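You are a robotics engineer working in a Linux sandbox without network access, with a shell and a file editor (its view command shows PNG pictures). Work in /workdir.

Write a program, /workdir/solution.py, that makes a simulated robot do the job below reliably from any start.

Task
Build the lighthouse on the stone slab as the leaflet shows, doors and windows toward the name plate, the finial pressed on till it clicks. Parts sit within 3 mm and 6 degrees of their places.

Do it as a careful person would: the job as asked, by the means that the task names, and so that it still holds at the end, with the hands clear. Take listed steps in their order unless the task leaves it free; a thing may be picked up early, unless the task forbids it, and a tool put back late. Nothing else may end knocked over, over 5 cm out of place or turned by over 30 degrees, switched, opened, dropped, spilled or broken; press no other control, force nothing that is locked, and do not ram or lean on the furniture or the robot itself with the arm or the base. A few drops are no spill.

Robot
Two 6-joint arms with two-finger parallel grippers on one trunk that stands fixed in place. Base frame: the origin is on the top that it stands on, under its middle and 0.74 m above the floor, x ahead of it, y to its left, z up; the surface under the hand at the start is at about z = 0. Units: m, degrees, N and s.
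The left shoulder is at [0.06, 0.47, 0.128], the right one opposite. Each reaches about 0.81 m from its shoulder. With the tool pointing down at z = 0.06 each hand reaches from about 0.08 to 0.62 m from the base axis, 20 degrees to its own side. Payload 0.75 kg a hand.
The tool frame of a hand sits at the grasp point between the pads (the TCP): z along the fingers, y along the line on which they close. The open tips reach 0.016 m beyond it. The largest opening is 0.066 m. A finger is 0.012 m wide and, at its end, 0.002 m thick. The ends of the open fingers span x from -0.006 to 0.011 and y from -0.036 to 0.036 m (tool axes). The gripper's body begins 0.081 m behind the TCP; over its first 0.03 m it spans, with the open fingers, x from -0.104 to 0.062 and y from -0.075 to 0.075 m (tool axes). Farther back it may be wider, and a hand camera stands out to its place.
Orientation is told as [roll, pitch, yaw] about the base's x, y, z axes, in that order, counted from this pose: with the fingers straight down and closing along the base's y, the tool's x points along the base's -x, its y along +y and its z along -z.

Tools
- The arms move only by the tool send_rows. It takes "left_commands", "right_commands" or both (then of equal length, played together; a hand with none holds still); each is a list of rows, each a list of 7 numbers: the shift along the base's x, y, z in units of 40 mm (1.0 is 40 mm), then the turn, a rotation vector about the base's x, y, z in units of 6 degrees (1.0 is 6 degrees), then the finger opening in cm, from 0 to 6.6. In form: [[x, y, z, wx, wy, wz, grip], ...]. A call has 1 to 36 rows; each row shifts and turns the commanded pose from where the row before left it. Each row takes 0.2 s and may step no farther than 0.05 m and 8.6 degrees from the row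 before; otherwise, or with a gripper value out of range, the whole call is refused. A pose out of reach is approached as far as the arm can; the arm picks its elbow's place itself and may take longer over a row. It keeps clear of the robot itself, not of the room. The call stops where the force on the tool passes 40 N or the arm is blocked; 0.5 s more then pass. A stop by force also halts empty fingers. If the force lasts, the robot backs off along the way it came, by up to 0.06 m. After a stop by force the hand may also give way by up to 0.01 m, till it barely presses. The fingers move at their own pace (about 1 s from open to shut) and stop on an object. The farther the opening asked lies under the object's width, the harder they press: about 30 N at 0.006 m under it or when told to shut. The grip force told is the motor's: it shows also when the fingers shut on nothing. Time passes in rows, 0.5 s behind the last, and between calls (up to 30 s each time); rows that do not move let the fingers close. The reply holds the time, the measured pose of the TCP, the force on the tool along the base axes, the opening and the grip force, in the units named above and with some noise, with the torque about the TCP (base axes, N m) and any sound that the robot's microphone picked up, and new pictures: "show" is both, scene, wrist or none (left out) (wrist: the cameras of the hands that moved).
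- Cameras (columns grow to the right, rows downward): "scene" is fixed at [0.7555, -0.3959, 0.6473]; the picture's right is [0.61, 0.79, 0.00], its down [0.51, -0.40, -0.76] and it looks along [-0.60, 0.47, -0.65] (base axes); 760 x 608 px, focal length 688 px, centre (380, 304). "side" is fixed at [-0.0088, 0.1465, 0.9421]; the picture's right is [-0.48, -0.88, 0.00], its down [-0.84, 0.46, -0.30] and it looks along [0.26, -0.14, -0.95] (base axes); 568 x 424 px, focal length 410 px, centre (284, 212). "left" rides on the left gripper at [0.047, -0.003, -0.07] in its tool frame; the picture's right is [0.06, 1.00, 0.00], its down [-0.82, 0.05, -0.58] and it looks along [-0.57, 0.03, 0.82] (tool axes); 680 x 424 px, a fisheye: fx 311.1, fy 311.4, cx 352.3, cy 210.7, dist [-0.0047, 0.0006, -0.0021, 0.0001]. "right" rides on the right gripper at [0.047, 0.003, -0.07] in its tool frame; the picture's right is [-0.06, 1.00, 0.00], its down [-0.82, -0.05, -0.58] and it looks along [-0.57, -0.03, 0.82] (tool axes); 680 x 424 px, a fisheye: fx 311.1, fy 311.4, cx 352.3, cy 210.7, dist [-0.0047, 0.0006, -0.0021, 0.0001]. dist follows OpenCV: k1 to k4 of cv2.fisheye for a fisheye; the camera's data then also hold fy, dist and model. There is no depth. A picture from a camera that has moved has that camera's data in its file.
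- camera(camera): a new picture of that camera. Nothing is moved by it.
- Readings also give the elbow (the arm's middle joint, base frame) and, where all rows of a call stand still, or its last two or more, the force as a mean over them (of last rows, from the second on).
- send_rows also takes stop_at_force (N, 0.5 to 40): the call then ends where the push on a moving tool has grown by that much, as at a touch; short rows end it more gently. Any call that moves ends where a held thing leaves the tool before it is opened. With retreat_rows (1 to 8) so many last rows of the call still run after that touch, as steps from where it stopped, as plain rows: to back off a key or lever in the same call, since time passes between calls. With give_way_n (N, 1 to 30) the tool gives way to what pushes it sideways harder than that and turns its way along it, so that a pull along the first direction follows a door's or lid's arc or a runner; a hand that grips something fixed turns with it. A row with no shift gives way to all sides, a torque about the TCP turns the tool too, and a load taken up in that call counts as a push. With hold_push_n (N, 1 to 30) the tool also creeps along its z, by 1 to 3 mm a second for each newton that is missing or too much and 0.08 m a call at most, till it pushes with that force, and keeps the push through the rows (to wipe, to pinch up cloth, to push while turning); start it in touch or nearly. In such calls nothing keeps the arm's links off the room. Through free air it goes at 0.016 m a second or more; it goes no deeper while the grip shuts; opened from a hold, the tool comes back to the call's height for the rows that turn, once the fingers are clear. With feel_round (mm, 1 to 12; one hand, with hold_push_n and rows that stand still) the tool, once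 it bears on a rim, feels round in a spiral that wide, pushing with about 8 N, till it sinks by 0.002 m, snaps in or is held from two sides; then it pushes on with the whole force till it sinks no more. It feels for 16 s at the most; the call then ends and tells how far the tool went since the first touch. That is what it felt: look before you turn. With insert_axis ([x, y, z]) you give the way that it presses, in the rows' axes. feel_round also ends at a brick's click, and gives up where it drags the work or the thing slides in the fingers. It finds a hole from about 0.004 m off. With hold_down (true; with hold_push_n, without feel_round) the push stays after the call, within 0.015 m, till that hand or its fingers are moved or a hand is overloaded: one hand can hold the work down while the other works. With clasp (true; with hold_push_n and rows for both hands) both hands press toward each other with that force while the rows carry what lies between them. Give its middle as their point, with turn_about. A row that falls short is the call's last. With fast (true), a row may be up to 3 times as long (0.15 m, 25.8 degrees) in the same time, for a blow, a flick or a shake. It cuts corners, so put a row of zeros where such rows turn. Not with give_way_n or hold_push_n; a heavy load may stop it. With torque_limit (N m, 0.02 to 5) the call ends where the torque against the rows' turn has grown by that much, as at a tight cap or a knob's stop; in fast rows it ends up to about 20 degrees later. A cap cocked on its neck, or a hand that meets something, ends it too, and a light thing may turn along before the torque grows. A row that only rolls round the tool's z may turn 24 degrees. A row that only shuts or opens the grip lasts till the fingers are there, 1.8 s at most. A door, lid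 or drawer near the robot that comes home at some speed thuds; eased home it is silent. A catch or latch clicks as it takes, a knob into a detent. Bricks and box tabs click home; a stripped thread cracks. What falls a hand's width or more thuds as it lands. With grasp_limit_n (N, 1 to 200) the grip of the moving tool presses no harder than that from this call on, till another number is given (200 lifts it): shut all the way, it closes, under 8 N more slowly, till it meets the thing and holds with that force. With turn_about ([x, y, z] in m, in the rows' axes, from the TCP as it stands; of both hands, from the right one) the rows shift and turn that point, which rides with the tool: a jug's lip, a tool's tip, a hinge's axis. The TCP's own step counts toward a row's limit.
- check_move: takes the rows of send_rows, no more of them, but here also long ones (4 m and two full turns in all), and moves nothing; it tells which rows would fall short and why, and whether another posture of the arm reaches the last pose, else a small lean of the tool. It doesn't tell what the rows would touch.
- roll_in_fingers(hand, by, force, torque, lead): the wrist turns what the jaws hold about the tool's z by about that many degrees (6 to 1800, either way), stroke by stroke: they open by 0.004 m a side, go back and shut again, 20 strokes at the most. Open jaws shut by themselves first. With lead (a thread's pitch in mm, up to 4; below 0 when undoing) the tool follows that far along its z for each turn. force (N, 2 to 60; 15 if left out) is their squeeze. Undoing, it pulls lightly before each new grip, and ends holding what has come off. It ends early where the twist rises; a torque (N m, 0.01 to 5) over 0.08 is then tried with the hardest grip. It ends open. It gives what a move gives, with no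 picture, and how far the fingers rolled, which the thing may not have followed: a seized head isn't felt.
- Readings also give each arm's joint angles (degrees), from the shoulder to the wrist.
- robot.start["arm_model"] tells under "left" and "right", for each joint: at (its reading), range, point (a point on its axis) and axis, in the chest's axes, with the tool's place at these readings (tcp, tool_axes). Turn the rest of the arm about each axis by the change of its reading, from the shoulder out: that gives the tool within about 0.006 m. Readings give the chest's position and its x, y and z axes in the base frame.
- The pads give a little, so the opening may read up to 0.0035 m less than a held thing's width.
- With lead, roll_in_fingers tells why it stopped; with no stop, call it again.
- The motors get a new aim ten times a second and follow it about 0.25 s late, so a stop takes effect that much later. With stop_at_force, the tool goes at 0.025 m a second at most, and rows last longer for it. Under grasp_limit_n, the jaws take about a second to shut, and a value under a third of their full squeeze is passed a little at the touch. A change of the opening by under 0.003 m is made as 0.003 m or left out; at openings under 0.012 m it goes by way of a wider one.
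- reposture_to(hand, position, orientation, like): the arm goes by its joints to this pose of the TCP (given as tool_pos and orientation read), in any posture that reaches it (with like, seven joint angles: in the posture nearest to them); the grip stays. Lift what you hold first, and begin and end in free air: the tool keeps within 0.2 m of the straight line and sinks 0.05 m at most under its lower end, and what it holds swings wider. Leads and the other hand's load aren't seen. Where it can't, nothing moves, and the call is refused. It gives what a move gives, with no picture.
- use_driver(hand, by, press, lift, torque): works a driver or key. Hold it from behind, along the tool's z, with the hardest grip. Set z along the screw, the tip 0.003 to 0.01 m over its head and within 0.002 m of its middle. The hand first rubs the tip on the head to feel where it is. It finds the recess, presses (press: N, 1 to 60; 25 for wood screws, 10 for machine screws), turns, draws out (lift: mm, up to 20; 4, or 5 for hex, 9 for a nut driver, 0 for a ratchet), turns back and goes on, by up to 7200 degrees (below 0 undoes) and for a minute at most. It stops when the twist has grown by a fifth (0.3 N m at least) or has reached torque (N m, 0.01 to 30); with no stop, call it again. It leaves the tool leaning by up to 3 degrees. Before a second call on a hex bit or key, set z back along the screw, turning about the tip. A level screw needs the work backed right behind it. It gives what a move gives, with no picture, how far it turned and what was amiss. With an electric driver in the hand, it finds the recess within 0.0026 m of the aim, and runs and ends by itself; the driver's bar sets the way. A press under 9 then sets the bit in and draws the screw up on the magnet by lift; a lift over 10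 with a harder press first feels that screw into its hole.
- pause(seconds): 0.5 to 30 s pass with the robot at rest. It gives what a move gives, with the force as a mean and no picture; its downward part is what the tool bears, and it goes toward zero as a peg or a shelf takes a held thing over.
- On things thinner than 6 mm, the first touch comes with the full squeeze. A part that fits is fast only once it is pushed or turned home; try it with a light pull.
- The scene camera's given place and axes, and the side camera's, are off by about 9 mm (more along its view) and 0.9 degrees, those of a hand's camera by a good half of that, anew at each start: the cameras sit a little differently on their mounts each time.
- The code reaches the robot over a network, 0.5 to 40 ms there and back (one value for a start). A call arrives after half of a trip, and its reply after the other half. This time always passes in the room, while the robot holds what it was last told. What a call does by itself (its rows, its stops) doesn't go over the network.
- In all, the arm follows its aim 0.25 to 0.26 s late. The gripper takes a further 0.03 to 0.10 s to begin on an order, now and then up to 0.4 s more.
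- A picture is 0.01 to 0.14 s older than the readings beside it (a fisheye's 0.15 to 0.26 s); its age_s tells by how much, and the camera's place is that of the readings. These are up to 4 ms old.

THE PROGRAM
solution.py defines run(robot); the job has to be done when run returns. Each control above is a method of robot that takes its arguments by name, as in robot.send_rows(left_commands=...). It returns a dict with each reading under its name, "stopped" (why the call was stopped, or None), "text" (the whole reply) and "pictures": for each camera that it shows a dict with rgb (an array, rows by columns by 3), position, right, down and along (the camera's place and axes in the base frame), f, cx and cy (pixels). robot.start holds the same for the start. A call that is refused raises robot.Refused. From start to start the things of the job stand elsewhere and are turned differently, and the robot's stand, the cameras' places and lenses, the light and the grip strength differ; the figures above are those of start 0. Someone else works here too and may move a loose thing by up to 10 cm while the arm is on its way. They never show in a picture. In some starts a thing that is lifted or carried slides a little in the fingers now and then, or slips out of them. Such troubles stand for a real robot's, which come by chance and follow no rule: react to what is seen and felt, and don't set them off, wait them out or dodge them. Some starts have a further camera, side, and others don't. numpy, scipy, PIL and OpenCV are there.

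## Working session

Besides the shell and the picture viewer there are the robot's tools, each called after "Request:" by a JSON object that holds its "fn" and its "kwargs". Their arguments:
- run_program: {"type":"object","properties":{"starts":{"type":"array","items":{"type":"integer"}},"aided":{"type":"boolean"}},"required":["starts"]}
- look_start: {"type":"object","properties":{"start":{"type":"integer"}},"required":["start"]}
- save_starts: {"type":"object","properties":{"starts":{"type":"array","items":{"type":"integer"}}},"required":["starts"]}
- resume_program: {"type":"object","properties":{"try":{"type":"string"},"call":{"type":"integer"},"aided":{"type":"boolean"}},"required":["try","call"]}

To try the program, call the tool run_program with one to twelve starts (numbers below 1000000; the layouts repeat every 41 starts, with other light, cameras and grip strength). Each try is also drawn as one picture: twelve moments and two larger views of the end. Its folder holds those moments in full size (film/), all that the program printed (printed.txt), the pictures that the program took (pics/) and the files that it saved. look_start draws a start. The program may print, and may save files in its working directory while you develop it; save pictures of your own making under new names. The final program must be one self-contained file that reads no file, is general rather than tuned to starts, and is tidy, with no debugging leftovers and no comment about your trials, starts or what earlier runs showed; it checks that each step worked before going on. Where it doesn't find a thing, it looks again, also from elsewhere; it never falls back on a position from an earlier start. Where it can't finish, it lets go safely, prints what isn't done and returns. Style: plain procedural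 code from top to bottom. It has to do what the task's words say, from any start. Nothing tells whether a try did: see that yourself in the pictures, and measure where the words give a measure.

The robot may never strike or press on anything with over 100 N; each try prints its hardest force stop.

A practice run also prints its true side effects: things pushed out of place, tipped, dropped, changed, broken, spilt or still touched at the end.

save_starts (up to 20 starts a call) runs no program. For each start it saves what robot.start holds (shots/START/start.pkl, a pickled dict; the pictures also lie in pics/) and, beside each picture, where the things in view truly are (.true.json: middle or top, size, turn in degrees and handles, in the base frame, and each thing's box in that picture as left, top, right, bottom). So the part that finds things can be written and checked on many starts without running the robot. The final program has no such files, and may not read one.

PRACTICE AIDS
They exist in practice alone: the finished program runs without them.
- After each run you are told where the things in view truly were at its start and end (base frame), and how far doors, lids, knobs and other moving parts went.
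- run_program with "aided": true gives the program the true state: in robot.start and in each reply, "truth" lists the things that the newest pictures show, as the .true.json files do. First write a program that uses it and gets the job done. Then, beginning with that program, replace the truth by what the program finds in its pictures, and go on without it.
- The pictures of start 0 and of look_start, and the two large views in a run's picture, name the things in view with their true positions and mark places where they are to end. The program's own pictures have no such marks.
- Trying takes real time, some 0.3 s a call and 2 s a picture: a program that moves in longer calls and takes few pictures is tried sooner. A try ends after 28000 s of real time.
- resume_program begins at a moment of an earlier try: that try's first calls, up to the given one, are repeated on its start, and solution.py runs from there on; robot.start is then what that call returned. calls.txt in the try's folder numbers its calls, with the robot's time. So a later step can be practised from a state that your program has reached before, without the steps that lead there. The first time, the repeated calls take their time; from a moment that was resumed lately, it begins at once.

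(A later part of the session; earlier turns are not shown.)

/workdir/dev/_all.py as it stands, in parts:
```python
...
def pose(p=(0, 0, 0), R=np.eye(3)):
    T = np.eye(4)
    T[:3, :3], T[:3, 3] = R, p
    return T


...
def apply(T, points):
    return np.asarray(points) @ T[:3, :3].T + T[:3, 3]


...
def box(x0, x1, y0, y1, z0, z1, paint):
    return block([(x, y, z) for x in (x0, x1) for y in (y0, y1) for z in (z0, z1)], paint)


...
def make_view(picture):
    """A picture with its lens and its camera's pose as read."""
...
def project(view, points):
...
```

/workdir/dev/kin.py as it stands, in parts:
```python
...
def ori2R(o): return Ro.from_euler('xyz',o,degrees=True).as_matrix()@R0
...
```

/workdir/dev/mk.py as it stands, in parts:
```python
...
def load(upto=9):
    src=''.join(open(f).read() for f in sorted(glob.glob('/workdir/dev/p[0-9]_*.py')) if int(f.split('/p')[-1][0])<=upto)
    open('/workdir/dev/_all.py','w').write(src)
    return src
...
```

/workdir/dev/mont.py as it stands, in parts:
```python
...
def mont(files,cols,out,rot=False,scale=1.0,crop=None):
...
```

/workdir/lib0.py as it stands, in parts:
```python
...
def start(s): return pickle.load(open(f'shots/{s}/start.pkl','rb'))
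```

```bash
cd /workdir; cat dev/p3_fit.py dev/mk.py dev/shapes_param.py dev/kin.py dev/probe_base.py
```

```text
# ---------------------------------------------------------------- fitting shapes to pictures

def expected_edges(view, bodies, chosen, spacing=4.0):
    """Visible edge points of the chosen bodies, each with the colour steps expected across it."""
    eye, focal = view["T"][:3, 3], view["focal"][0]
    owner, local, points, tangents = [], [], [], []
    for i in chosen:
        T, form = bodies[i]["T"], bodies[i]["shape"]
        distance = np.linalg.norm(apply(T, (form["low"] + form["high"]) / 2) - eye)
        size = np.linalg.norm(form["high"] - form["low"])
        p, t = outline(form, apply(inverse(T), eye), np.clip(spacing * distance / focal, size / 80, size / 18))
        owner.append(np.full(len(p), i)), local.append(p), points.append(apply(T, p)), tangents.append(t @ T[:3, :3].T)
    owner, local, points, tangents = map(np.concatenate, (owner, local, points, tangents))
    pixel = project(view, points)
    along = project(view, points + 1e-4 * tangents) - pixel
    distance = np.linalg.norm(points - eye, axis=1)
    normal = unit(along[:, ::-1] * [1, -1])
    keep = np.nonzero(in_picture(view, pixel, 6) & (np.linalg.norm(along, axis=1) * distance / focal > 0.25e-4))[0]

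    def across(offsets):
        rays = rays_of(view, pixel[keep, None] + offsets[:, None] * normal[keep, None]).reshape(-1, 3)
        depth, facing, paint, index = cast(bodies, eye, rays)
        shaped = (len(keep), len(offsets))
        return depth.reshape(shaped), shade(paint, facing).reshape(*shaped, 3) @ OPPONENT, index.reshape(shaped)

    depth, colour, index = across(np.array([-0.4, 0.4]))
    keep = keep[(depth.max(1) > distance[keep] * (1 - 1.5 / focal)) & (index == owner[keep, None]).any(1)
                & (np.linalg.norm(colour[:, 1] - colour[:, 0], axis=1) > 7)]
    _, colour, index = across(np.arange(-3.5, 4))
    clear = ~np.isin(index, [i for i, body in enumerate(bodies) if body.get("mask")]).any(1)
    keep, steps = keep[clear], np.diff(colour[clear], axis=1) * TAPER
    return dict(owner=owner[keep], local=local[keep], pixel=pixel[keep], normal=normal[keep],
                steps=gaussian_filter1d(steps, 0.9, axis=1, mode="constant"))


def edge_merit(view, edges, pixel, reach):
    """How well the picture shows each expected edge, for shifts of up to reach pixels across it."""
    offsets = np.arange(-reach - 3.5, reach + 4)
    grid = pixel[..., None, :] + offsets[:, None] * edges["normal"][:, None]
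    tangent = edges["normal"][:, None, ::-1] * [1, -1]
    colour = (sample(view["opponent"], grid + 0.8 * tangent) + sample(view["opponent"], grid - 0.8 * tangent)) / 2
    seen = np.lib.stride_tricks.sliding_window_view(np.diff(colour, axis=-2), 7, axis=-2)
    size = np.linalg.norm(edges["steps"], axis=(1, 2))[:, None] + 1e-6
    strength = np.einsum("...ndck,nkc->...nd", seen, edges["steps"]) / size
    likeness = strength / (np.sqrt(np.einsum("...ck,...ck,k->...", seen, seen, TAPER[:, 0])) + 1e-6)
    return strength, likeness.clip(0, 1) ** 2 * strength.clip(0) / (np.abs(strength) + 2 + 0.15 * size)


def matched_edges(view, bodies, chosen, reach, spacing=4.0):
    """The expected edges with the place where each is found in the picture and how convincingly."""
    edges = expected_edges(view, bodies, chosen, spacing)
    strength, merit = edge_merit(view, edges, edges["pixel"], reach + 1)
    before, here, after = strength[:, :-2], strength[:, 1:-1], strength[:, 2:]
    shifts = np.arange(-reach, reach + 1)
    merit = merit[:, 1:-1] * ((here >= before) & (here > after))
    at = np.arange(len(merit)), (merit * np.exp(-0.7 * (shifts / reach) ** 2)).argmax(1)
    shift = shifts[at[1]] + (0.5 * (after - before)[at] / ((2 * here - before - after)[at].clip(1e-6))).clip(-0.5, 0.5)
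    return dict(edges, found=edges["pixel"] + shift[:, None] * edges["normal"], merit=merit[at])


def edge_errors(view, bodies, edges):
    """Distances (pixels) from the found edges, the edge points, and the distances' slopes by the points."""
    poses = np.array([body["T"] for body in bodies])[edges["owner"]]
    points = np.einsum("nij,nj->ni", poses[:, :3, :3], edges["local"]) + poses[:, :3, 3]
    pixel = project(view, points)
    slope = np.einsum("ink,nk->ni", project(view, points + 1e-5 * np.eye(3)[:, None]) - pixel, edges["normal"]) / 1e-5
    return ((pixel - edges["found"]) * edges["normal"]).sum(1), points, slope


def fit(views, bodies, chosen, free, reaches=(8, 4, 2)):
    """Move the free things (pairs of a view or body and its uncertainty) till the chosen bodies' edges lie on those in
    the pictures. Returns for each chosen body the share of its edges that were found, and how many were looked for."""
    chosen = [i for i, body in enumerate(bodies) if any(body is c for c in chosen)]
    priors = [(thing["T"].copy(), np.diag(np.asarray(sigma, float) ** -2.0)) for thing, sigma in free]
    for reach in reaches:
        matches = [matched_edges(view, bodies, chosen, reach, 4.0 if reach < 5 else 7.0) for view in views]
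        for tolerance in np.maximum(reach * np.array([1.0, 0.6, 0.35, 0.25]), 0.6):
            H, g = np.zeros((6 * len(free),) * 2), np.zeros(6 * len(free))
            for view, edges in zip(views, matches):
                error, points, slope = edge_errors(view, bodies, edges)
                J = np.zeros((len(error), len(g)))
                for k, (thing, _) in enumerate(free):
                    sign = np.array([(body is thing) - (view is thing) for body in bodies])[edges["owner"], None]
                    J[:, 6 * k:6 * k + 6] = sign * np.c_[slope, np.cross(points - thing["T"][:3, 3], slope)]
                weight = edges["merit"] ** 2 / (1 + (error / tolerance) ** 2) ** 2 / max(1, reach / 4) ** 2
                H, g = H + J.T @ (J * weight[:, None]), g + J.T @ (weight * error)
            for k, (start, trust) in enumerate(priors):
                H[6 * k:6 * k + 6, 6 * k:6 * k + 6] += trust
                g[6 * k:6 * k + 6] += trust @ difference(free[k][0]["T"], start)
            for (thing, _), step in zip(free, np.linalg.solve(H, -g).reshape(-1, 6)):
                thing["T"] = nudged(thing["T"], step)
    owner = np.concatenate([edges["owner"] for edges in matches])
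    support = np.concatenate([edges["merit"] * np.exp(-0.5 * edge_errors(view, bodies, edges)[0] ** 2)
                              for view, edges in zip(views, matches)])
    return [(support[owner == i].sum() / max(1, (owner == i).sum()), int((owner == i).sum())) for i in chosen]
import glob,sys,types
def load(upto=9):
    src=''.join(open(f).read() for f in sorted(glob.glob('/workdir/dev/p[0-9]_*.py')) if int(f.split('/p')[-1][0])<=upto)
    open('/workdir/dev/_all.py','w').write(src)
    return src
if __name__=='__main__':
    open('/workdir/solution.py','w').write(load()+''.join(open(f).read() for f in sys.argv[1:]))
from _all import *
P0=dict(
 slab=dict(ya=29,xb=-58,xc=68,yd=38,ye=-35,xf=66,xg=-60,yh=-38,X=89.5,Y=59.5,h=24,px=-22,py=-45,pw=35,pd=9,rx=45,ry=22,rw=23.5,rd=15.5,rh=8,rc=.5,cx=-37.2,cy=8,cr=23,ch=8,cc=.5,bx=48,by=-36,br=5,bc=1.5),
 door=dict(h=36,c=2,r=21.5,sc=.6,w=6.5,z0=1,z1=24,t=0.3,R=29),
 wide=dict(h=36,c=2,r=19.5,sc=.6,R=27), window=dict(h=36,c=2,r=17.5,sc=.6,w=5,z0=13,z1=27,t=0.3,R=25), narrow=dict(h=36,c=2,r=16,sc=.6,R=23),
 gallery=dict(h=13,R=28,ri=26.3,rz=21.5,top=23,so=14,si=9.7,sh=20,sc=1.2),
 lamp=dict(R=9,h=19,rb=7.5,z2=23,r2=6.5,r3=3.5,top=27), lantern=dict(R=17.3,top=36,t=1.2),
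 dome=dict(R=21,z0=8,z1=15,rt=5,z2=26,rp=2.8,top=34,pc=1,plug=13),
 finial=dict(R=7.5,h=14,r2=5.5,z2=18.5,r3=2.5,top=21), ring=dict(R=14.5,c=2,ri=5.7,ci=1.5,top=10),
 cottage=dict(w=28,d=20,h=32,t=4,dw=5,dz=22,wx=17,ww=5,wz0=12,wz1=22),
 roof=dict(w=30,d=23,z0=8,z1=15,top=31),
 tray=dict(w=105,d=112.5,t=4.5,h=16,c=2))
def build(n,p):
    g=type('G',(),p)
    if n=='slab':
        o=[(x,y,z) for x,y in((-g.X,g.ya),(g.xb,g.Y),(g.xc,g.Y),(g.X,g.yd),(g.X,g.ye),(g.xf,-g.Y),(g.xg,-g.Y),(-g.X,g.yh)) for z in(0,g.h)]
        return shape(block(o,'stone'),box(g.px-g.pw,g.px+g.pw,g.py-g.pd,g.py+g.pd,g.h,g.h+.3,'plate'),
            block([(g.rx+a*(g.rw-c),g.ry+b*(g.rd-c),g.h+z) for a in(-1,1) for b in(-1,1) for c,z in((0,0),(0,g.rh-g.rc),(g.rc,g.rh))],'wood'),
            lathe([(g.cr,g.h,'wood'),(g.cr,g.h+g.ch-g.cc,'wood'),(g.cr-g.cc,g.h+g.ch,'wood'),(0,g.h+g.ch,0)],(g.cx,g.cy)),
            lathe([(g.br,g.h,'black'),(g.br,46-g.bc,'black'),(g.br-g.bc,46,'black'),(0,46,0)],(g.bx,g.by)))
    if n in('door','wide','window','narrow'):
        c='white' if n in('door','window') else 'red'
        s=[lathe([(0,0,c),(g.R,0,c),(g.R-g.c,g.h,c),(g.r,g.h,'wood'),(g.r,44-g.sc,'wood'),(g.r-g.sc,44,'wood'),(0,44,0)])]
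        if c=='white': s.append(block([(a*g.w,-g.R+z*2/36+y,z) for a in(-1,1) for y in(-g.t,2) for z in(g.z0,g.z1)],'blue'))
        return shape(*s)
    if n=='gallery':
        return shape(lathe([(0,0,'black'),(g.R,0,'black'),(g.R,g.h,'black'),(g.so,g.h,'brass'),(g.so,g.sh,'brass'),(g.si+g.sc,g.sh,'brass'),(g.si,g.sh-g.sc,'shadow'),(g.si,g.h,'black'),(0,g.h,0)]),
            lathe([(g.ri,g.rz,'black'),(g.R,g.rz,'black'),(g.R,g.top,'black'),(g.ri,g.top,'black'),(g.ri,g.rz,0)]))
    if n=='lamp': return shape(lathe([(0,0,'yellow'),(g.R,0,'yellow'),(g.R,g.h,'yellow'),(g.rb,g.h,'bulb'),(g.r2,g.z2,'bulb'),(g.r3,g.top,'bulb'),(0,g.top,0)]))
    if n=='lantern': return shape(*[lathe([(g.R-g.t,z,'brass'),(g.R,z,'brass'),(g.R,z+g.t,'brass'),(g.R-g.t,z+g.t,'brass'),(g.R-g.t,z,0)]) for z in(0,g.top-g.t)])
    if n=='dome': return shape(lathe([(0,0,'green'),(g.plug,0,'green'),(g.plug,g.z0,'green'),(g.R,g.z0,'green'),(g.R,g.z1,'green'),(g.rt,g.z2,'green'),(g.rp,g.z2,'brass'),(g.rp,g.top-g.pc,'brass'),(g.rp-g.pc,g.top,'brass'),(0,g.top,0)]))
    if n=='finial': return shape(lathe([(0,0,'brass'),(g.R,0,'brass'),(g.R,g.h,'brass'),(g.r2,g.z2,'brass'),(g.r3,g.top,'brass'),(0,g.top,0)]))
    if n=='ring': return shape(lathe([(g.ri,0,'orange'),(g.R-g.c,0,'orange'),(g.R,g.c,'orange'),(g.R,g.top-g.c,'orange'),(g.R-g.c,g.top,'orange'),(g.ri+g.ci,g.top,'orange'),(g.ri,g.top-g.ci,'shadow'),(g.ri,0,0)]))
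    if n=='cottage':
        return shape(*[box(-g.w,g.w,*sorted((s*g.d,s*(g.d-g.t))),0,g.h,'white') for s in(-1,1)],*[box(*sorted((s*g.w,s*(g.w-g.t))),-g.d+g.t,g.d-g.t,0,g.h,'white') for s in(-1,1)],
            box(-g.dw,g.dw,-g.d-.2,-g.d+1,0.5,g.dz,'blue'),*[box(s*g.wx-g.ww,s*g.wx+g.ww,-g.d-.2,-g.d+1,g.wz0,g.wz1,'blue') for s in(-1,1)])
    if n=='roof': return shape(block([(a*g.w,y,z) for a in(-1,1) for y,z in((-g.d,g.z0),(-g.d,g.z1),(0,g.top),(g.d,g.z1),(g.d,g.z0))],'red'),box(-23,23,-15,15,0,g.z0,'red'))
    if n=='finger':
        return shape(block([(x,y,z) for x,y,z in((g.x0,0,g.zt),(g.x1,0,g.zt),(g.x0,g.t0,g.zt),(g.x1,g.t0,g.zt),(g.xb,g.s,-25),(g.xa,g.s,-25),(g.xb,g.s+g.T,-25),(g.xa,g.s+g.T,-25))],'finger'))
    if n=='tray':
        return shape(box(-g.w+1,g.w-1,-g.d+1,g.d-1,0,5,'tray'),*[box(-g.w,g.w,*sorted((s*g.d,s*(g.d-g.t))),0,g.h,'tray') for s in(-1,1)],*[box(*sorted((s*g.w,s*(g.w-g.t))),-g.d+g.t,g.d-g.t,0,g.h,'tray') for s in(-1,1)])
SHORT={'stone slab':'slab','door drum':'door','wide red drum':'wide','window drum':'window','narrow red drum':'narrow','black gallery':'gallery','yellow lamp':'lamp','clear lantern':'lantern','green dome':'dome','white cottage':'cottage','red roof':'roof','orange life ring':'ring','brass finial':'finial','lantern tray':'tray','tower tray':'tray'}
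def world(truth,P):
    return [dict(name=SHORT[t['name']],shape=build(SHORT[t['name']],P[SHORT[t['name']]]),T=upright(*t['centre'][:2],0 if 'tray' in t['name'] or 'slab' in t['name'] else .005,t['yaw']*DEG)) for t in truth if t['name'] in SHORT]
import numpy as np
from scipy.spatial.transform import Rotation as Ro
R0=np.diag([-1.,1,-1])
def ori2R(o): return Ro.from_euler('xyz',o,degrees=True).as_matrix()@R0
def rv(w): return Ro.from_rotvec(w).as_matrix()
J=[0,1,3,4,5,6]
class Kin:
    def __init__(s,start,h):
        m=start['arm_model'][h]; c=np.array(start['chest position'])
        s.at=np.radians(m['at'])[J]; s.pt=np.array(m['point'])[J]+c; s.ax=np.array(m['axis'])[J]; s.ax/=np.linalg.norm(s.ax,axis=1)[:,None]
        s.tcp=np.array(m['tcp'])+c; s.R=Ro.from_matrix(np.array(m['tool_axes']).T).as_matrix()
    def fk(s,q,jac=False):
        R=np.eye(3);t=np.zeros(3);A=[];P=[]
        for i in range(6):
            A.append(R@s.ax[i]);P.append(R@s.pt[i]+t)
            Ri=rv(s.ax[i]*(q[i]-s.at[i])); t=t+R@(s.pt[i]-Ri@s.pt[i]); R=R@Ri
        p=R@s.tcp+t; Rt=R@s.R
        if jac: return p,Rt,np.array([np.r_[np.cross(a,p-pp),a] for a,pp in zip(A,P)]).T
        return p,Rt
    def ik(s,p,R,q):
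        q=np.array(q,float)
        for i in range(30):
            pp,RR,Jm=s.fk(q,True)
            e=np.r_[p-pp,Ro.from_matrix(R@RR.T).as_rotvec()]
            q+=np.linalg.solve(Jm.T@Jm+1e-7*np.eye(6),Jm.T@e)
            if np.linalg.norm(e)<1e-7: break
        return q
import numpy as np, pickle, os, time, sys
from scipy.spatial.transform import Rotation as Ro
R0=np.diag([-1.,1,-1])
def ori2R(o): return Ro.from_euler('xyz',o,degrees=True).as_matrix()@R0
LOG=[]
class A:
    def __init__(s,robot):
        s.r=robot; s.last=robot.start
        s.p={h:np.array(robot.start[h+'_tool_pos'],float) for h in('left','right')}
        s.R={h:ori2R(robot.start[h+'_orientation']) for h in('left','right')}
        s.g={h:6.6 for h in('left','right')}
    def go(s,h,p=None,o=None,g=None,show='none',still=2,step=0.03,tag='',**kw):
        p=s.p[h] if p is None else np.array(p,float)
        R=s.R[h] if o is None else (ori2R(o) if np.ndim(o)==1 else o)
        if g is not None: s.g[h]=g
        d=p-s.p[h]; w=Ro.from_matrix(R@s.R[h].T).as_rotvec(degrees=True)
        n=int(max(1,np.ceil(np.linalg.norm(d)/step),np.ceil(np.linalg.norm(w)/8)))
        rows=[[*(d/n/0.04),*(w/n/6),s.g[h]]]*n+[[0,0,0,0,0,0,s.g[h]]]*still
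        rows=[[float(x) for x in r] for r in rows]
        while rows:
            r=s.r.send_rows(**{h+'_commands':rows[:36]},show=show if len(rows)<=36 else 'none',**kw); rows=rows[36:]
        s.p[h]=p; s.R[h]=R; s.last=r
        LOG.append(dict(h=h,p=p,R=R,g=s.g[h],r=r,tag=tag))
        print(tag,h,'t',r['t'],'cmd',np.round(p,4),'err',np.round((np.array(r[h+'_tool_pos'])-p)*1000,1),'rot',np.round(Ro.from_matrix(ori2R(r[h+'_orientation'])@R.T).as_rotvec(degrees=True),1),'F',r[h+'_contact_force'],'w',r[h+'_grip_width'],r[h+'_grasp_force'],r['stopped'])
        return r
def save(): pickle.dump(LOG,open('log.pkl','wb'))
```

View /workdir/start0/pics/000_scene.png

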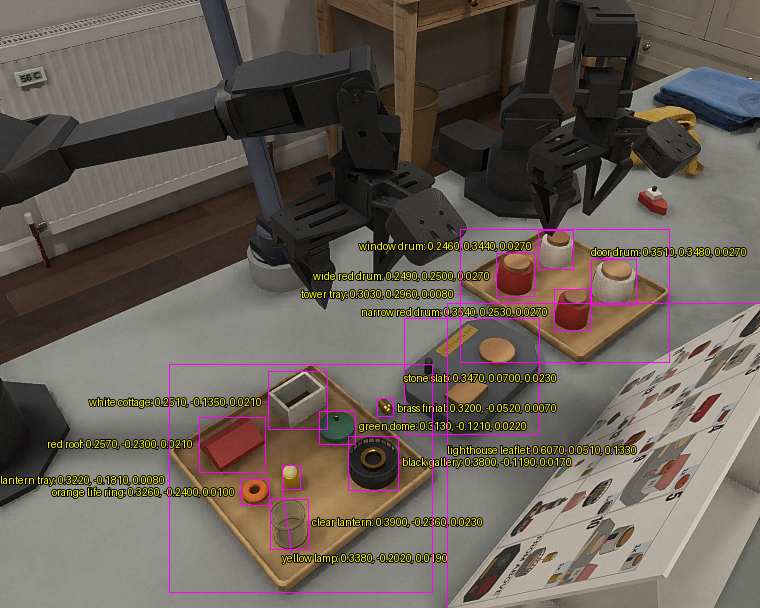

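View /workdir/start0/pics/000_right.png

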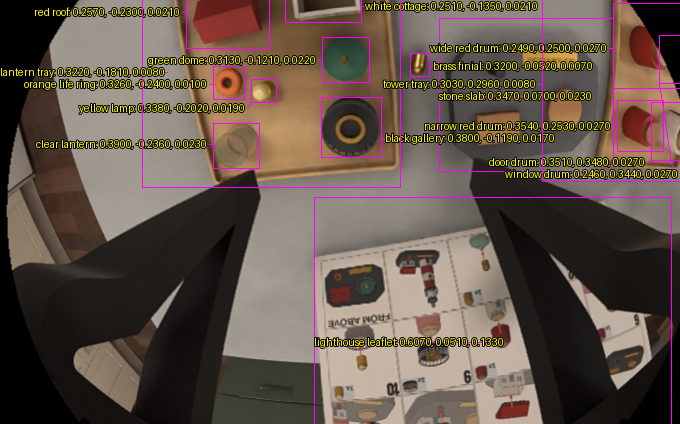

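View /workdir/start0/pics/000_left.png

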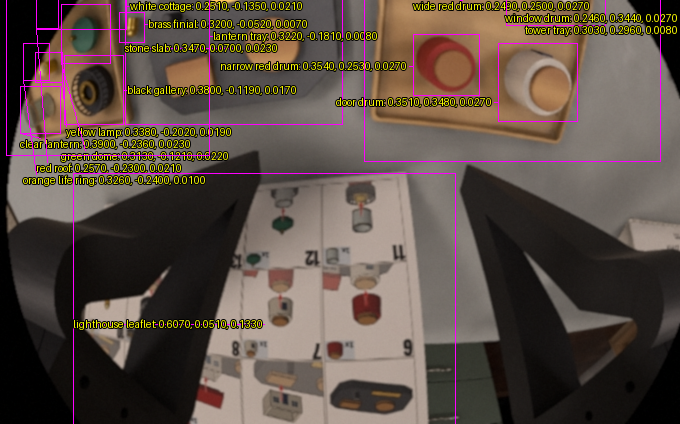

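```bash
cd /workdir; cat lib0.py dev/viz.py dev/mont.py dev/t_err.py dev/t_finger.py; cat solution.py | tail -30; ls v; python3 -c "
import json;t=json.load(open('shots/0/pics/000_right.true.json'));print(json.dumps(t)[:1800])"; python3 -c "
import pickle;s=pickle.load(open('shots/0/start.pkl','rb'));print(s.keys());print(s['arm_model']);print({k:(v if k!='rgb' else v.shape) for k,v in s['pictures']['left'].items()})"
```

```text
import pickle, json, glob, numpy as np
def truth(s):
    T={}
    for f in glob.glob(f'shots/{s}/pics/*.true.json'):
        for t in json.load(open(f))['things']: T[t['name']]=t
    return T
def start(s): return pickle.load(open(f'shots/{s}/start.pkl','rb'))
from _all import *
def render(view,bodies,roi=None,k=1):
    H,W=view['rgb'].shape[:2]; x0,y0,x1,y1=roi or (0,0,W,H)
    g=np.stack(np.meshgrid((np.arange((x1-x0)*k)+.5)/k-.5+x0,(np.arange((y1-y0)*k)+.5)/k-.5+y0),-1)
    r=rays_of(view,g.reshape(-1,2)); out=[]
    for i in range(0,len(r),30000):
        d,n,p,_=cast(bodies,view['T'][:3,3],r[i:i+30000]); out.append(shade(p,n))
    return np.concatenate(out).reshape(*g.shape[:2],3).clip(0,255).astype(np.uint8)
def roi_of(view,body,m=12,size=None):
    f=body['shape'];c=np.array([(x,y,z) for x in(f['low'][0],f['high'][0]) for y in(f['low'][1],f['high'][1]) for z in(f['low'][2],f['high'][2])])
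    u=project(view,apply(body['T'],c));H,W=view['rgb'].shape[:2]
    c=(u.min(0)+u.max(0))/2; s=size or (u.max(0)-u.min(0)).max()/2+m; s=min(s,H/2-1)
    c=np.clip(c,s,(W-s,H-s))
    return int(c[0]-s),int(c[1]-s),int(c[0]+s),int(c[1]+s)
def overlay(view,bodies,chosen=None,roi=None,k=1,flip=True,size=None,found=False,text=None):
    H,W=view['rgb'].shape[:2]; x0,y0,x1,y1=roi or (0,0,W,H)
    if size: k=size/(x1-x0)
    im=cv2.resize(view['rgb'][y0:y1,x0:x1,::-1].clip(0,255).astype(np.uint8),None,fx=k,fy=k,interpolation=cv2.INTER_CUBIC)
    ch=[i for i,b in enumerate(bodies) if (not b.get('mask') if chosen is None else any(b is c for c in chosen))]
    if ch:
        e=matched_edges(view,bodies,ch,2)
        for u,f,m in zip(e['pixel'],e['found'],e['merit']):
            q=((u-(x0,y0)+.5)*k-.5).round().astype(int)
            good=m>0.2 and np.linalg.norm(u-f)<1
            cv2.circle(im,tuple(q.tolist()),1 if k>1.5 else 0,(0,255,0) if good else (255,0,255),-1)
    im=np.ascontiguousarray(im[::-1,::-1]) if flip and view['dist'] is not None else im
    if text: cv2.putText(im,text,(3,13),0,0.45,(0,255,255),1)
    return im
import sys, cv2, numpy as np
def mont(files,cols,out,rot=False,scale=1.0,crop=None):
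    ims=[]
    for f in files:
        im=cv2.imread(f) if isinstance(f,str) else f
        if crop: im=im[crop[1]:crop[3],crop[0]:crop[2]]
        if rot: im=im[::-1,::-1]
        if scale!=1: im=cv2.resize(im,None,fx=scale,fy=scale,interpolation=cv2.INTER_CUBIC if scale>1 else cv2.INTER_AREA)
        im=np.ascontiguousarray(im)
        if isinstance(f,str): cv2.putText(im,f.split('/')[-1][:-4],(4,14),0,0.5,(0,255,255),1)
        ims.append(im)
    H=max(i.shape[0] for i in ims);W=max(i.shape[1] for i in ims)
    ims=[np.pad(i,((0,H-i.shape[0]),(0,W-i.shape[1]),(0,0))) for i in ims]
    while len(ims)%cols: ims.append(np.zeros_like(ims[0]))
    cv2.imwrite(out,np.vstack([np.hstack(ims[i:i+cols]) for i in range(0,len(ims),cols)]),[cv2.IMWRITE_JPEG_QUALITY,92])
import sys; sys.path.insert(0,'dev')
from viz import *; from shapes_param import *; import pickle
from kin import Kin,ori2R,J
from scipy.optimize import least_squares
np.set_printoptions(precision=1,suppress=True,linewidth=200)
V,B,P=pickle.load(open('dev/fit22.pkl','rb'))
L=pickle.load(open('runs/006_start22/log.pkl','rb'))
FP={'x0': -2.06, 'x1': 7.93, 'zt': 15.78, 't0': 1.55, 'xb': -16.18, 'xa': 16.05, 's': 3.73, 'T': 15.48}
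S=np.array([1e3]*3+[1/DEG]*3)
for h in('left','right'):
    K=Kin(L[0]['start'],h); W=[v for v in V if v['h']==h]; M=[]
    for v in W:
        r=v['r']; T=pose(r[h+'_tool_pos'],ori2R(r[h+'_orientation'])); v['tool']=T
        f=[dict(shape=build('finger',FP),T=T@pose((0,s*r[h+'_grip_width']/2,0),np.diag([1,s,1]))) for s in(-1,1)]
        m=[dict(mask=True,shape=shape(box(-40,40,-1,25,-70,-22,'finger')),T=b['T']) for b in f]
        u=dict(v,T=v['read'].copy()); fit([u],f+m,f,[(u,[.005]*3+[.007]*3)],(30,20,10,5,3,2)); M.append(difference(inverse(T)@u['T'],inverse(T)@v['read']))
    print(h,'mount',np.median(M,0)*S,np.std(M,0)*S)
    for v in W:
        mount=nudged(inverse(v['tool'])@v['read'],np.median(M,0)); v['true']=v['T']@inverse(mount); d=difference(v['true'],v['tool'])
        v['q']=K.ik(v['tool'][:3,3],v['tool'][:3,:3],np.radians(v['r'][h+'_joint angles'])[J]); qt=K.ik(v['true'][:3,3],v['true'][:3,:3],v['q'])
        print('q',(v['q']/DEG).round(),'base',d*S,'toolfr',(d.reshape(2,3)@v['tool'][:3,:3]).ravel()*S,'dq',(qt-v['q'])/DEG)
    def res(x,mode):
        o=[]
        for v in W:
            T=pose(*K.fk(v['q']+x[:6]*DEG*(mode&1)))@nudged(np.eye(4),x[6:12]/S*(mode>>1&1)); T=nudged(T,x[12:]/S*(mode>>2&1)); o.append(difference(v['true'],T)*S*[1,1,1,2,2,2])
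        return np.r_[np.ravel(o),x*.05]
    for mode in(1,2,3,6,7):
        r=least_squares(res,np.zeros(18),args=(mode,)); print(mode,r.x,'rms',r.fun[:-18].reshape(-1,6).std(0)/[1,1,1,2,2,2])
import sys; sys.path.insert(0,'dev'); sys.path.insert(0,'.')
from t_shape import *; from lib0 import start
from kin import ori2R
np.set_printoptions(precision=1,suppress=True)
L=pickle.load(open('runs/007_start7/log.pkl','rb'))
R=[(e['r'],e['h']) for e in L[1:] if e['r']['pictures']][:8]+[(start(s),h) for s in range(24) for h in('left','right')]
P=dict(finger=dict(x0=-4,x1=7,zt=16,t0=1.5,xb=-17,xa=19,s=2.5,T=8))
V=[];B=[]
for i,(r,h) in enumerate(R):
    v=make_view(r['pictures'][h]); T=pose(r[h+'_tool_pos'],ori2R(r[h+'_orientation'])); W=pose((i,0,.5),ori2R([0,0,0]))
    v['mount']=inverse(T)@v['T']; v['T']=W@v['mount']; v['W']=W; w=r[h+'_grip_width']
    f=[dict(name='finger',shape=build('finger',P['finger']),T=W@pose((0,s*w/2,0),np.diag([1,s,1])),sigma=[1e-7]*6) for s in(-1,1)]
    m=[dict(mask=True,shape=shape(box(-40,40,-1,25,-70,-22,'finger')),T=b['T']) for b in f]
    v['only']=[len(B),len(B)+1]; B+=f; v['extra']=m; v['f']=f; V.append(v)
print(V[0]['mount']*1000,V[1]['mount']*1000)
import _all, t_shape
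t_shape.difference=lambda a,b: np.r_[a[:3,3]-b[:3,3],rotvec(a[:3,:3]@b[:3,:3].T)]
for rnd in range(3):
    for v in V:
        v['T']=v['W']@v['mount']
        fit([v],v['f']+v['extra'],v['f'],[(v,[.004]*3+[.007]*3)],(30,20,10,5,3,2))
    D=np.array([np.r_[(M:=inverse(v['W'])@v['T'])[:3,3]-v['mount'][:3,3],rotvec(M[:3,:3]@v['mount'][:3,:3].T)] for v in V])
    print('mean',D[8:].mean(0)*[1e3,1e3,1e3,57,57,57],'sd',D[8:].std(0)*[1e3,1e3,1e3,57,57,57]); print(D[:8]*[1e3,1e3,1e3,57,57,57])
    from scipy.optimize import least_squares
    keys=list(P['finger']); 
    data=[]
    for v in V:
        e=matched_edges(v,v['f']+v['extra'],[0,1],4); E=v['f'][0]['shape']['solids'][0]['edges']
        d=E[:,1]-E[:,0]; t=((e['local'][:,None]-E[:,0])*d).sum(2)/(d*d).sum(1); k=np.linalg.norm(E[:,0]+t[...,None]*d-e['local'][:,None],axis=2).argmin(1)
        data.append((e,k,t[np.arange(len(k)),k]))
    def res(x):
        E=build('finger',dict(zip(keys,x[:8])))['solids'][0]['edges']; o=[]
        for i,(v,(e,k,t)) in enumerate(zip(V,data)):
            j=i if i>=8 else i%2; s=x[8+6*j:14+6*j]*[1e-3,1e-3,1e-3,DEG,DEG,DEG]
            vv=dict(v,T=nudged(v['W']@v['mount'],s)); o.append(edge_errors(vv,v['f'],dict(e,local=E[k,0]+t[:,None]*(E[k,1]-E[k,0])))[0]*e['merit'])
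        return np.concatenate(o+[x[8:]/np.tile([3,3,3,.4,.4,.4],len(V))])
    x0=np.r_[list(P['finger'].values()),np.concatenate([difference(v['T'],v['W']@v['mount'])/[1e-3,1e-3,1e-3,DEG,DEG,DEG] for v in V])]
    r=least_squares(res,x0,loss='soft_l1',f_scale=.5,max_nfev=6)
    P['finger']=dict(zip(keys,r.x[:8].round(2).tolist())); print(P, np.median(np.abs(r.fun)), r.x[8:].reshape(-1,6)[8:].std(0))
    for b in B: b['shape']=build('finger',P['finger'])
for v in V: fit([v],v['f']+v['extra'],v['f'],[(v,[.004]*3+[.007]*3)],(5,3,2))
mont([overlay(V[i],V[i]['f']+V[i]['extra'],roi=(130,100,580,424),k=1.4) for i in (0,4,7,9,20,31)],3,'v/a.jpg')
    def go(s,h,p=None,o=None,g=None,show='none',still=2,step=0.03,tag='',**kw):
        p=s.p[h] if p is None else np.array(p,float)
        R=s.R[h] if o is None else (ori2R(o) if np.ndim(o)==1 else o)
        if g is not None: s.g[h]=g
        d=p-s.p[h]; w=Ro.from_matrix(R@s.R[h].T).as_rotvec(degrees=True)
        n=int(max(1,np.ceil(np.linalg.norm(d)/step),np.ceil(np.linalg.norm(w)/8)))
        rows=[[*(d/n/0.04),*(w/n/6),s.g[h]]]*n+[[0,0,0,0,0,0,s.g[h]]]*still
        rows=[[float(x) for x in r] for r in rows]
        while rows:
            r=s.r.send_rows(**{h+'_commands':rows[:36]},show=show if len(rows)<=36 else 'none',**kw); rows=rows[36:]
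        s.p[h]=p; s.R[h]=R; s.last=r
        LOG.append(dict(h=h,p=p,R=R,g=s.g[h],r=r,tag=tag))
        print(tag,h,'t',r['t'],'cmd',np.round(p,4),'err',np.round((np.array(r[h+'_tool_pos'])-p)*1000,1),'rot',np.round(Ro.from_matrix(ori2R(r[h+'_orientation'])@R.T).as_rotvec(degrees=True),1),'F',r[h+'_contact_force'],'w',r[h+'_grip_width'],r[h+'_grasp_force'],r['stopped'])
        return r
def save(): pickle.dump(LOG,open('log.pkl','wb'))
def T(az,tilt):
    return Ro.from_euler('z',az,degrees=True).as_matrix()@ori2R([0,-tilt,0])
def run(robot):
    a=A(robot)
    LOG.append(dict(start={k:v for k,v in robot.start.items() if k!='pictures'}))
    a.go('left',[0.2,0.2,0.2]); a.go('right',[0.2,-0.15,0.2])
    a.go('left',[0.17,0.12,0.06],T(-90,-25)); a.go('right',[0.16,-0.2,0.06],T(90,-25))
    for g in (6.6,5,3.5,2,1,0):
        for h in ('left','right'):
            a.go(h,g=g,still=4,show='wrist',tag=f'g{g}')
    a.go('left',[0.25,0.15,0.2],T(-70,0),g=6.6); a.go('right',[0.25,-0.06,0.26],T(90,50),g=6.6)
    for az in (-90,-45,0,45,90):
        a.go('left',[0.25,0.12,0.2],T(az,0),g=4,show='none')
        r=robot.camera(camera='right'); LOG.append(dict(h='right',r=dict(a.last,pictures=r['pictures']),tag='other'))
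    save()
a.jpg
b.jpg
m_scene0.jpg
m_scene1.jpg
{"time_s": 0.0, "things": [{"name": "stone slab", "centre": [0.347, 0.07, 0.023], "size": [0.18, 0.12, 0.046], "yaw": -82.0, "tilt": 0, "foot_top_z": [0.0, 0.046], "box": [439, 18, 613, 171]}, {"name": "door drum", "centre": [0.351, 0.348, 0.027], "size": [0.058, 0.058, 0.044], "yaw": -88.0, "tilt": 0, "foot_top_z": [0.005, 0.049], "box": [651, 102, 697, 160]}, {"name": "wide red drum", "centre": [0.249, 0.25, 0.027], "size": [0.054, 0.054, 0.044], "yaw": -88.0, "tilt": 0, "foot_top_z": [0.005, 0.049], "box": [613, 3, 684, 88]}, {"name": "window drum", "centre": [0.246, 0.344, 0.027], "size": [0.05, 0.05, 0.044], "yaw": -88.0, "tilt": 0, "foot_top_z": [0.005, 0.049], "box": [659, 35, 686, 83]}, {"name": "narrow red drum", "centre": [0.354, 0.253, 0.027], "size": [0.046, 0.046, 0.044], "yaw": -88.0, "tilt": 0, "foot_top_z": [0.005, 0.049], "box": [617, 100, 663, 151]}, {"name": "black gallery", "centre": [0.38, -0.119, 0.017], "size": [0.056, 0.056, 0.023], "yaw": -86.0, "tilt": 0, "foot_top_z": [0.005, 0.028], "box": [321, 97, 381, 157]}, {"name": "yellow lamp", "centre": [0.338, -0.202, 0.019], "size": [0.018, 0.018, 0.027], "yaw": 28.0, "tilt": 0, "foot_top_z": [0.005, 0.032], "box": [251, 79, 276, 102]}, {"name": "clear lantern", "centre": [0.39, -0.236, 0.023], "size": [0.035, 0.035, 0.036], "yaw": -86.0, "tilt": 0, "foot_top_z": [0.005, 0.041], "box": [213, 123, 259, 168]}, {"name": "green dome", "centre": [0.313, -0.121, 0.022], "size": [0.042, 0.042, 0.034], "yaw": -86.0, "tilt": 0, "foot_top_z": [0.005, 0.039], "box": [322, 37, 369, 82]}, {"name": "white cottage", "centre": [0.251, -0.135, 0.021], "size": [0.056, 0.04, 0.032], "yaw": -86.0, "tilt": 0, "foot_top_z": [0.005, 0.037], "box": [285, -33, 361, 22]}, {"name":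 "red roof", "centre": [0.257, -0.23, 0.021],
dict_keys(['stopped', 'text', 't', 'left_tool_pos', 'left_orientation', 'left_contact_force', 'left_wrist_torque', 'left_grip_width', 'left_grasp_force', 'left_joint angles', 'left_elbow', 'right_tool_pos', 'right_orientation', 'right_contact_force', 'right_wrist_torque', 'right_grip_width', 'right_grasp_force', 'right_joint angles', 'right_elbow', 'chest position', 'chest axes', 'pictures', 'arm_model'])
{'left': {'at': [42.26, 13.34, 0.0, 74.43, -0.06, 93.27, 41.99], 'range': [[-175.0, 175.0], [-104.0, 70.0], [0.0, 0.0], [2.0, 178.0], [-175.0, 175.0], [-105.0, 126.0], [-175.0, 175.0]], 'point': [[0.06, 0.47, -0.048], [0.06, 0.47, 0.0], [0.06, 0.47, 0.0], [0.1541, 0.3845, 0.2782], [0.302, 0.2501, 0.286], [0.376, 0.1829, 0.2899], [0.3747, 0.1843, 0.1852]], 'axis': [[0.0, 0.0, -1.0], [0.6725, 0.7401, 0.0], [0.0, 0.0, 0.0], [0.6725, 0.7401, 0.0], [-0.7396, 0.6719, -0.0389], [0.6724, 0.7402, 0.001], [0.0128, -0.0129, 0.9998]], 'slides': [False, False, False, False, False, False, False], 'tcp': [0.3735, 0.1855, 0.0902], 'tool_axes': [[-0.9999, 0.0038, 0.012], [0.0039, 0.9999, 0.0129], [-0.012, 0.0129, -0.9998]]}, 'right': {'at': [53.08, 23.3, 0.0, 54.4, 0.04, 103.3, 52.79], 'range': [[-175.0, 175.0], [-104.0, 70.0], [0.0, 0.0], [2.0, 178.0], [-175.0, 175.0], [-105.0, 126.0], [-175.0, 175.0]], 'point': [[0.06, -0.47, -0.048], [0.06, -0.47, 0.0], [0.06, -0.47, 0.0], [0.1641, -0.3314, 0.252], [0.2815, -0.1752, 0.2946], [0.3402, -0.0971, 0.3159], [0.3391, -0.0985, 0.2112]], 'axis': [[0.0, 0.0, 1.0], [-0.7995, 0.6007, 0.0], [0.0, 0.0, 0.0], [-0.7995, 0.6007, 0.0], [0.5869, 0.7811, 0.2129], [-0.7996, 0.6006, 0.0006], [-0.011, -0.0136, -0.9998]], 'slides': [False, False, False, False, False, False, False], 'tcp': [0.3381, -0.0998, 0.1162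], 'tool_axes': [[-0.9999, -0.0043, 0.0103], [-0.0045, 0.9999, -0.0136], [-0.0102, -0.0136, -0.9999]]}}
{'position': array([0.3274, 0.1819, 0.2892]), 'right': array([-0.0552,  0.9984,  0.0137]), 'down': array([0.8226, 0.0376, 0.5673]), 'along': array([ 0.5659,  0.0425, -0.8234]), 'f': 311.1, 'cx': 352.3, 'cy': 210.7, 'fy': 311.4, 'dist': array([-0.0047,  0.0006, -0.0021,  0.0001]), 'model': 'fisheye', 'age_s': 0.212, 'rgb': (424, 680, 3)}
```

```bash
cd /workdir; export OMP_NUM_THREADS=1; cat > dev/t_grip.py <<'E'
import sys; sys.path.insert(0,'dev')
from viz import *; import pickle; from mont import mont
from kin import ori2R
L=pickle.load(open('runs/007_start7/log.pkl','rb'))
ims=[]
for e in L:
    if e.get('tag')=='other':
        r=e['r']; v=make_view(r['pictures']['right']); T=pose(r['left_tool_pos'],ori2R(r['left_orientation']))
        im=cv2.resize((255*(v['rgb'][...,::-1]/255)**0.55).astype(np.uint8),None,fx=2,fy=2,interpolation=cv2.INTER_CUBIC)
        for a,b in box(-104,62,-75,75,-111,-81,'red')['edges']:
            u=project(v,apply(T,a+np.linspace(0,1,20)[:,None]*(b-a)))*2
            cv2.polylines(im,[u.round().astype(np.int32)],False,(0,255,0),1)
        for p in((0,0,0),(.047,0,-.07),(0,0,-.2)):
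            cv2.circle(im,tuple((project(v,apply(T,np.array(p)))*2).round().astype(int).tolist()),3,(0,0,255),-1)
        ims.append(im[::-1,::-1][0:620,330:1030])
mont(ims[:4],2,'v/a.jpg')
E
python3 dev/t_grip.py
```

```text
(no output)
```

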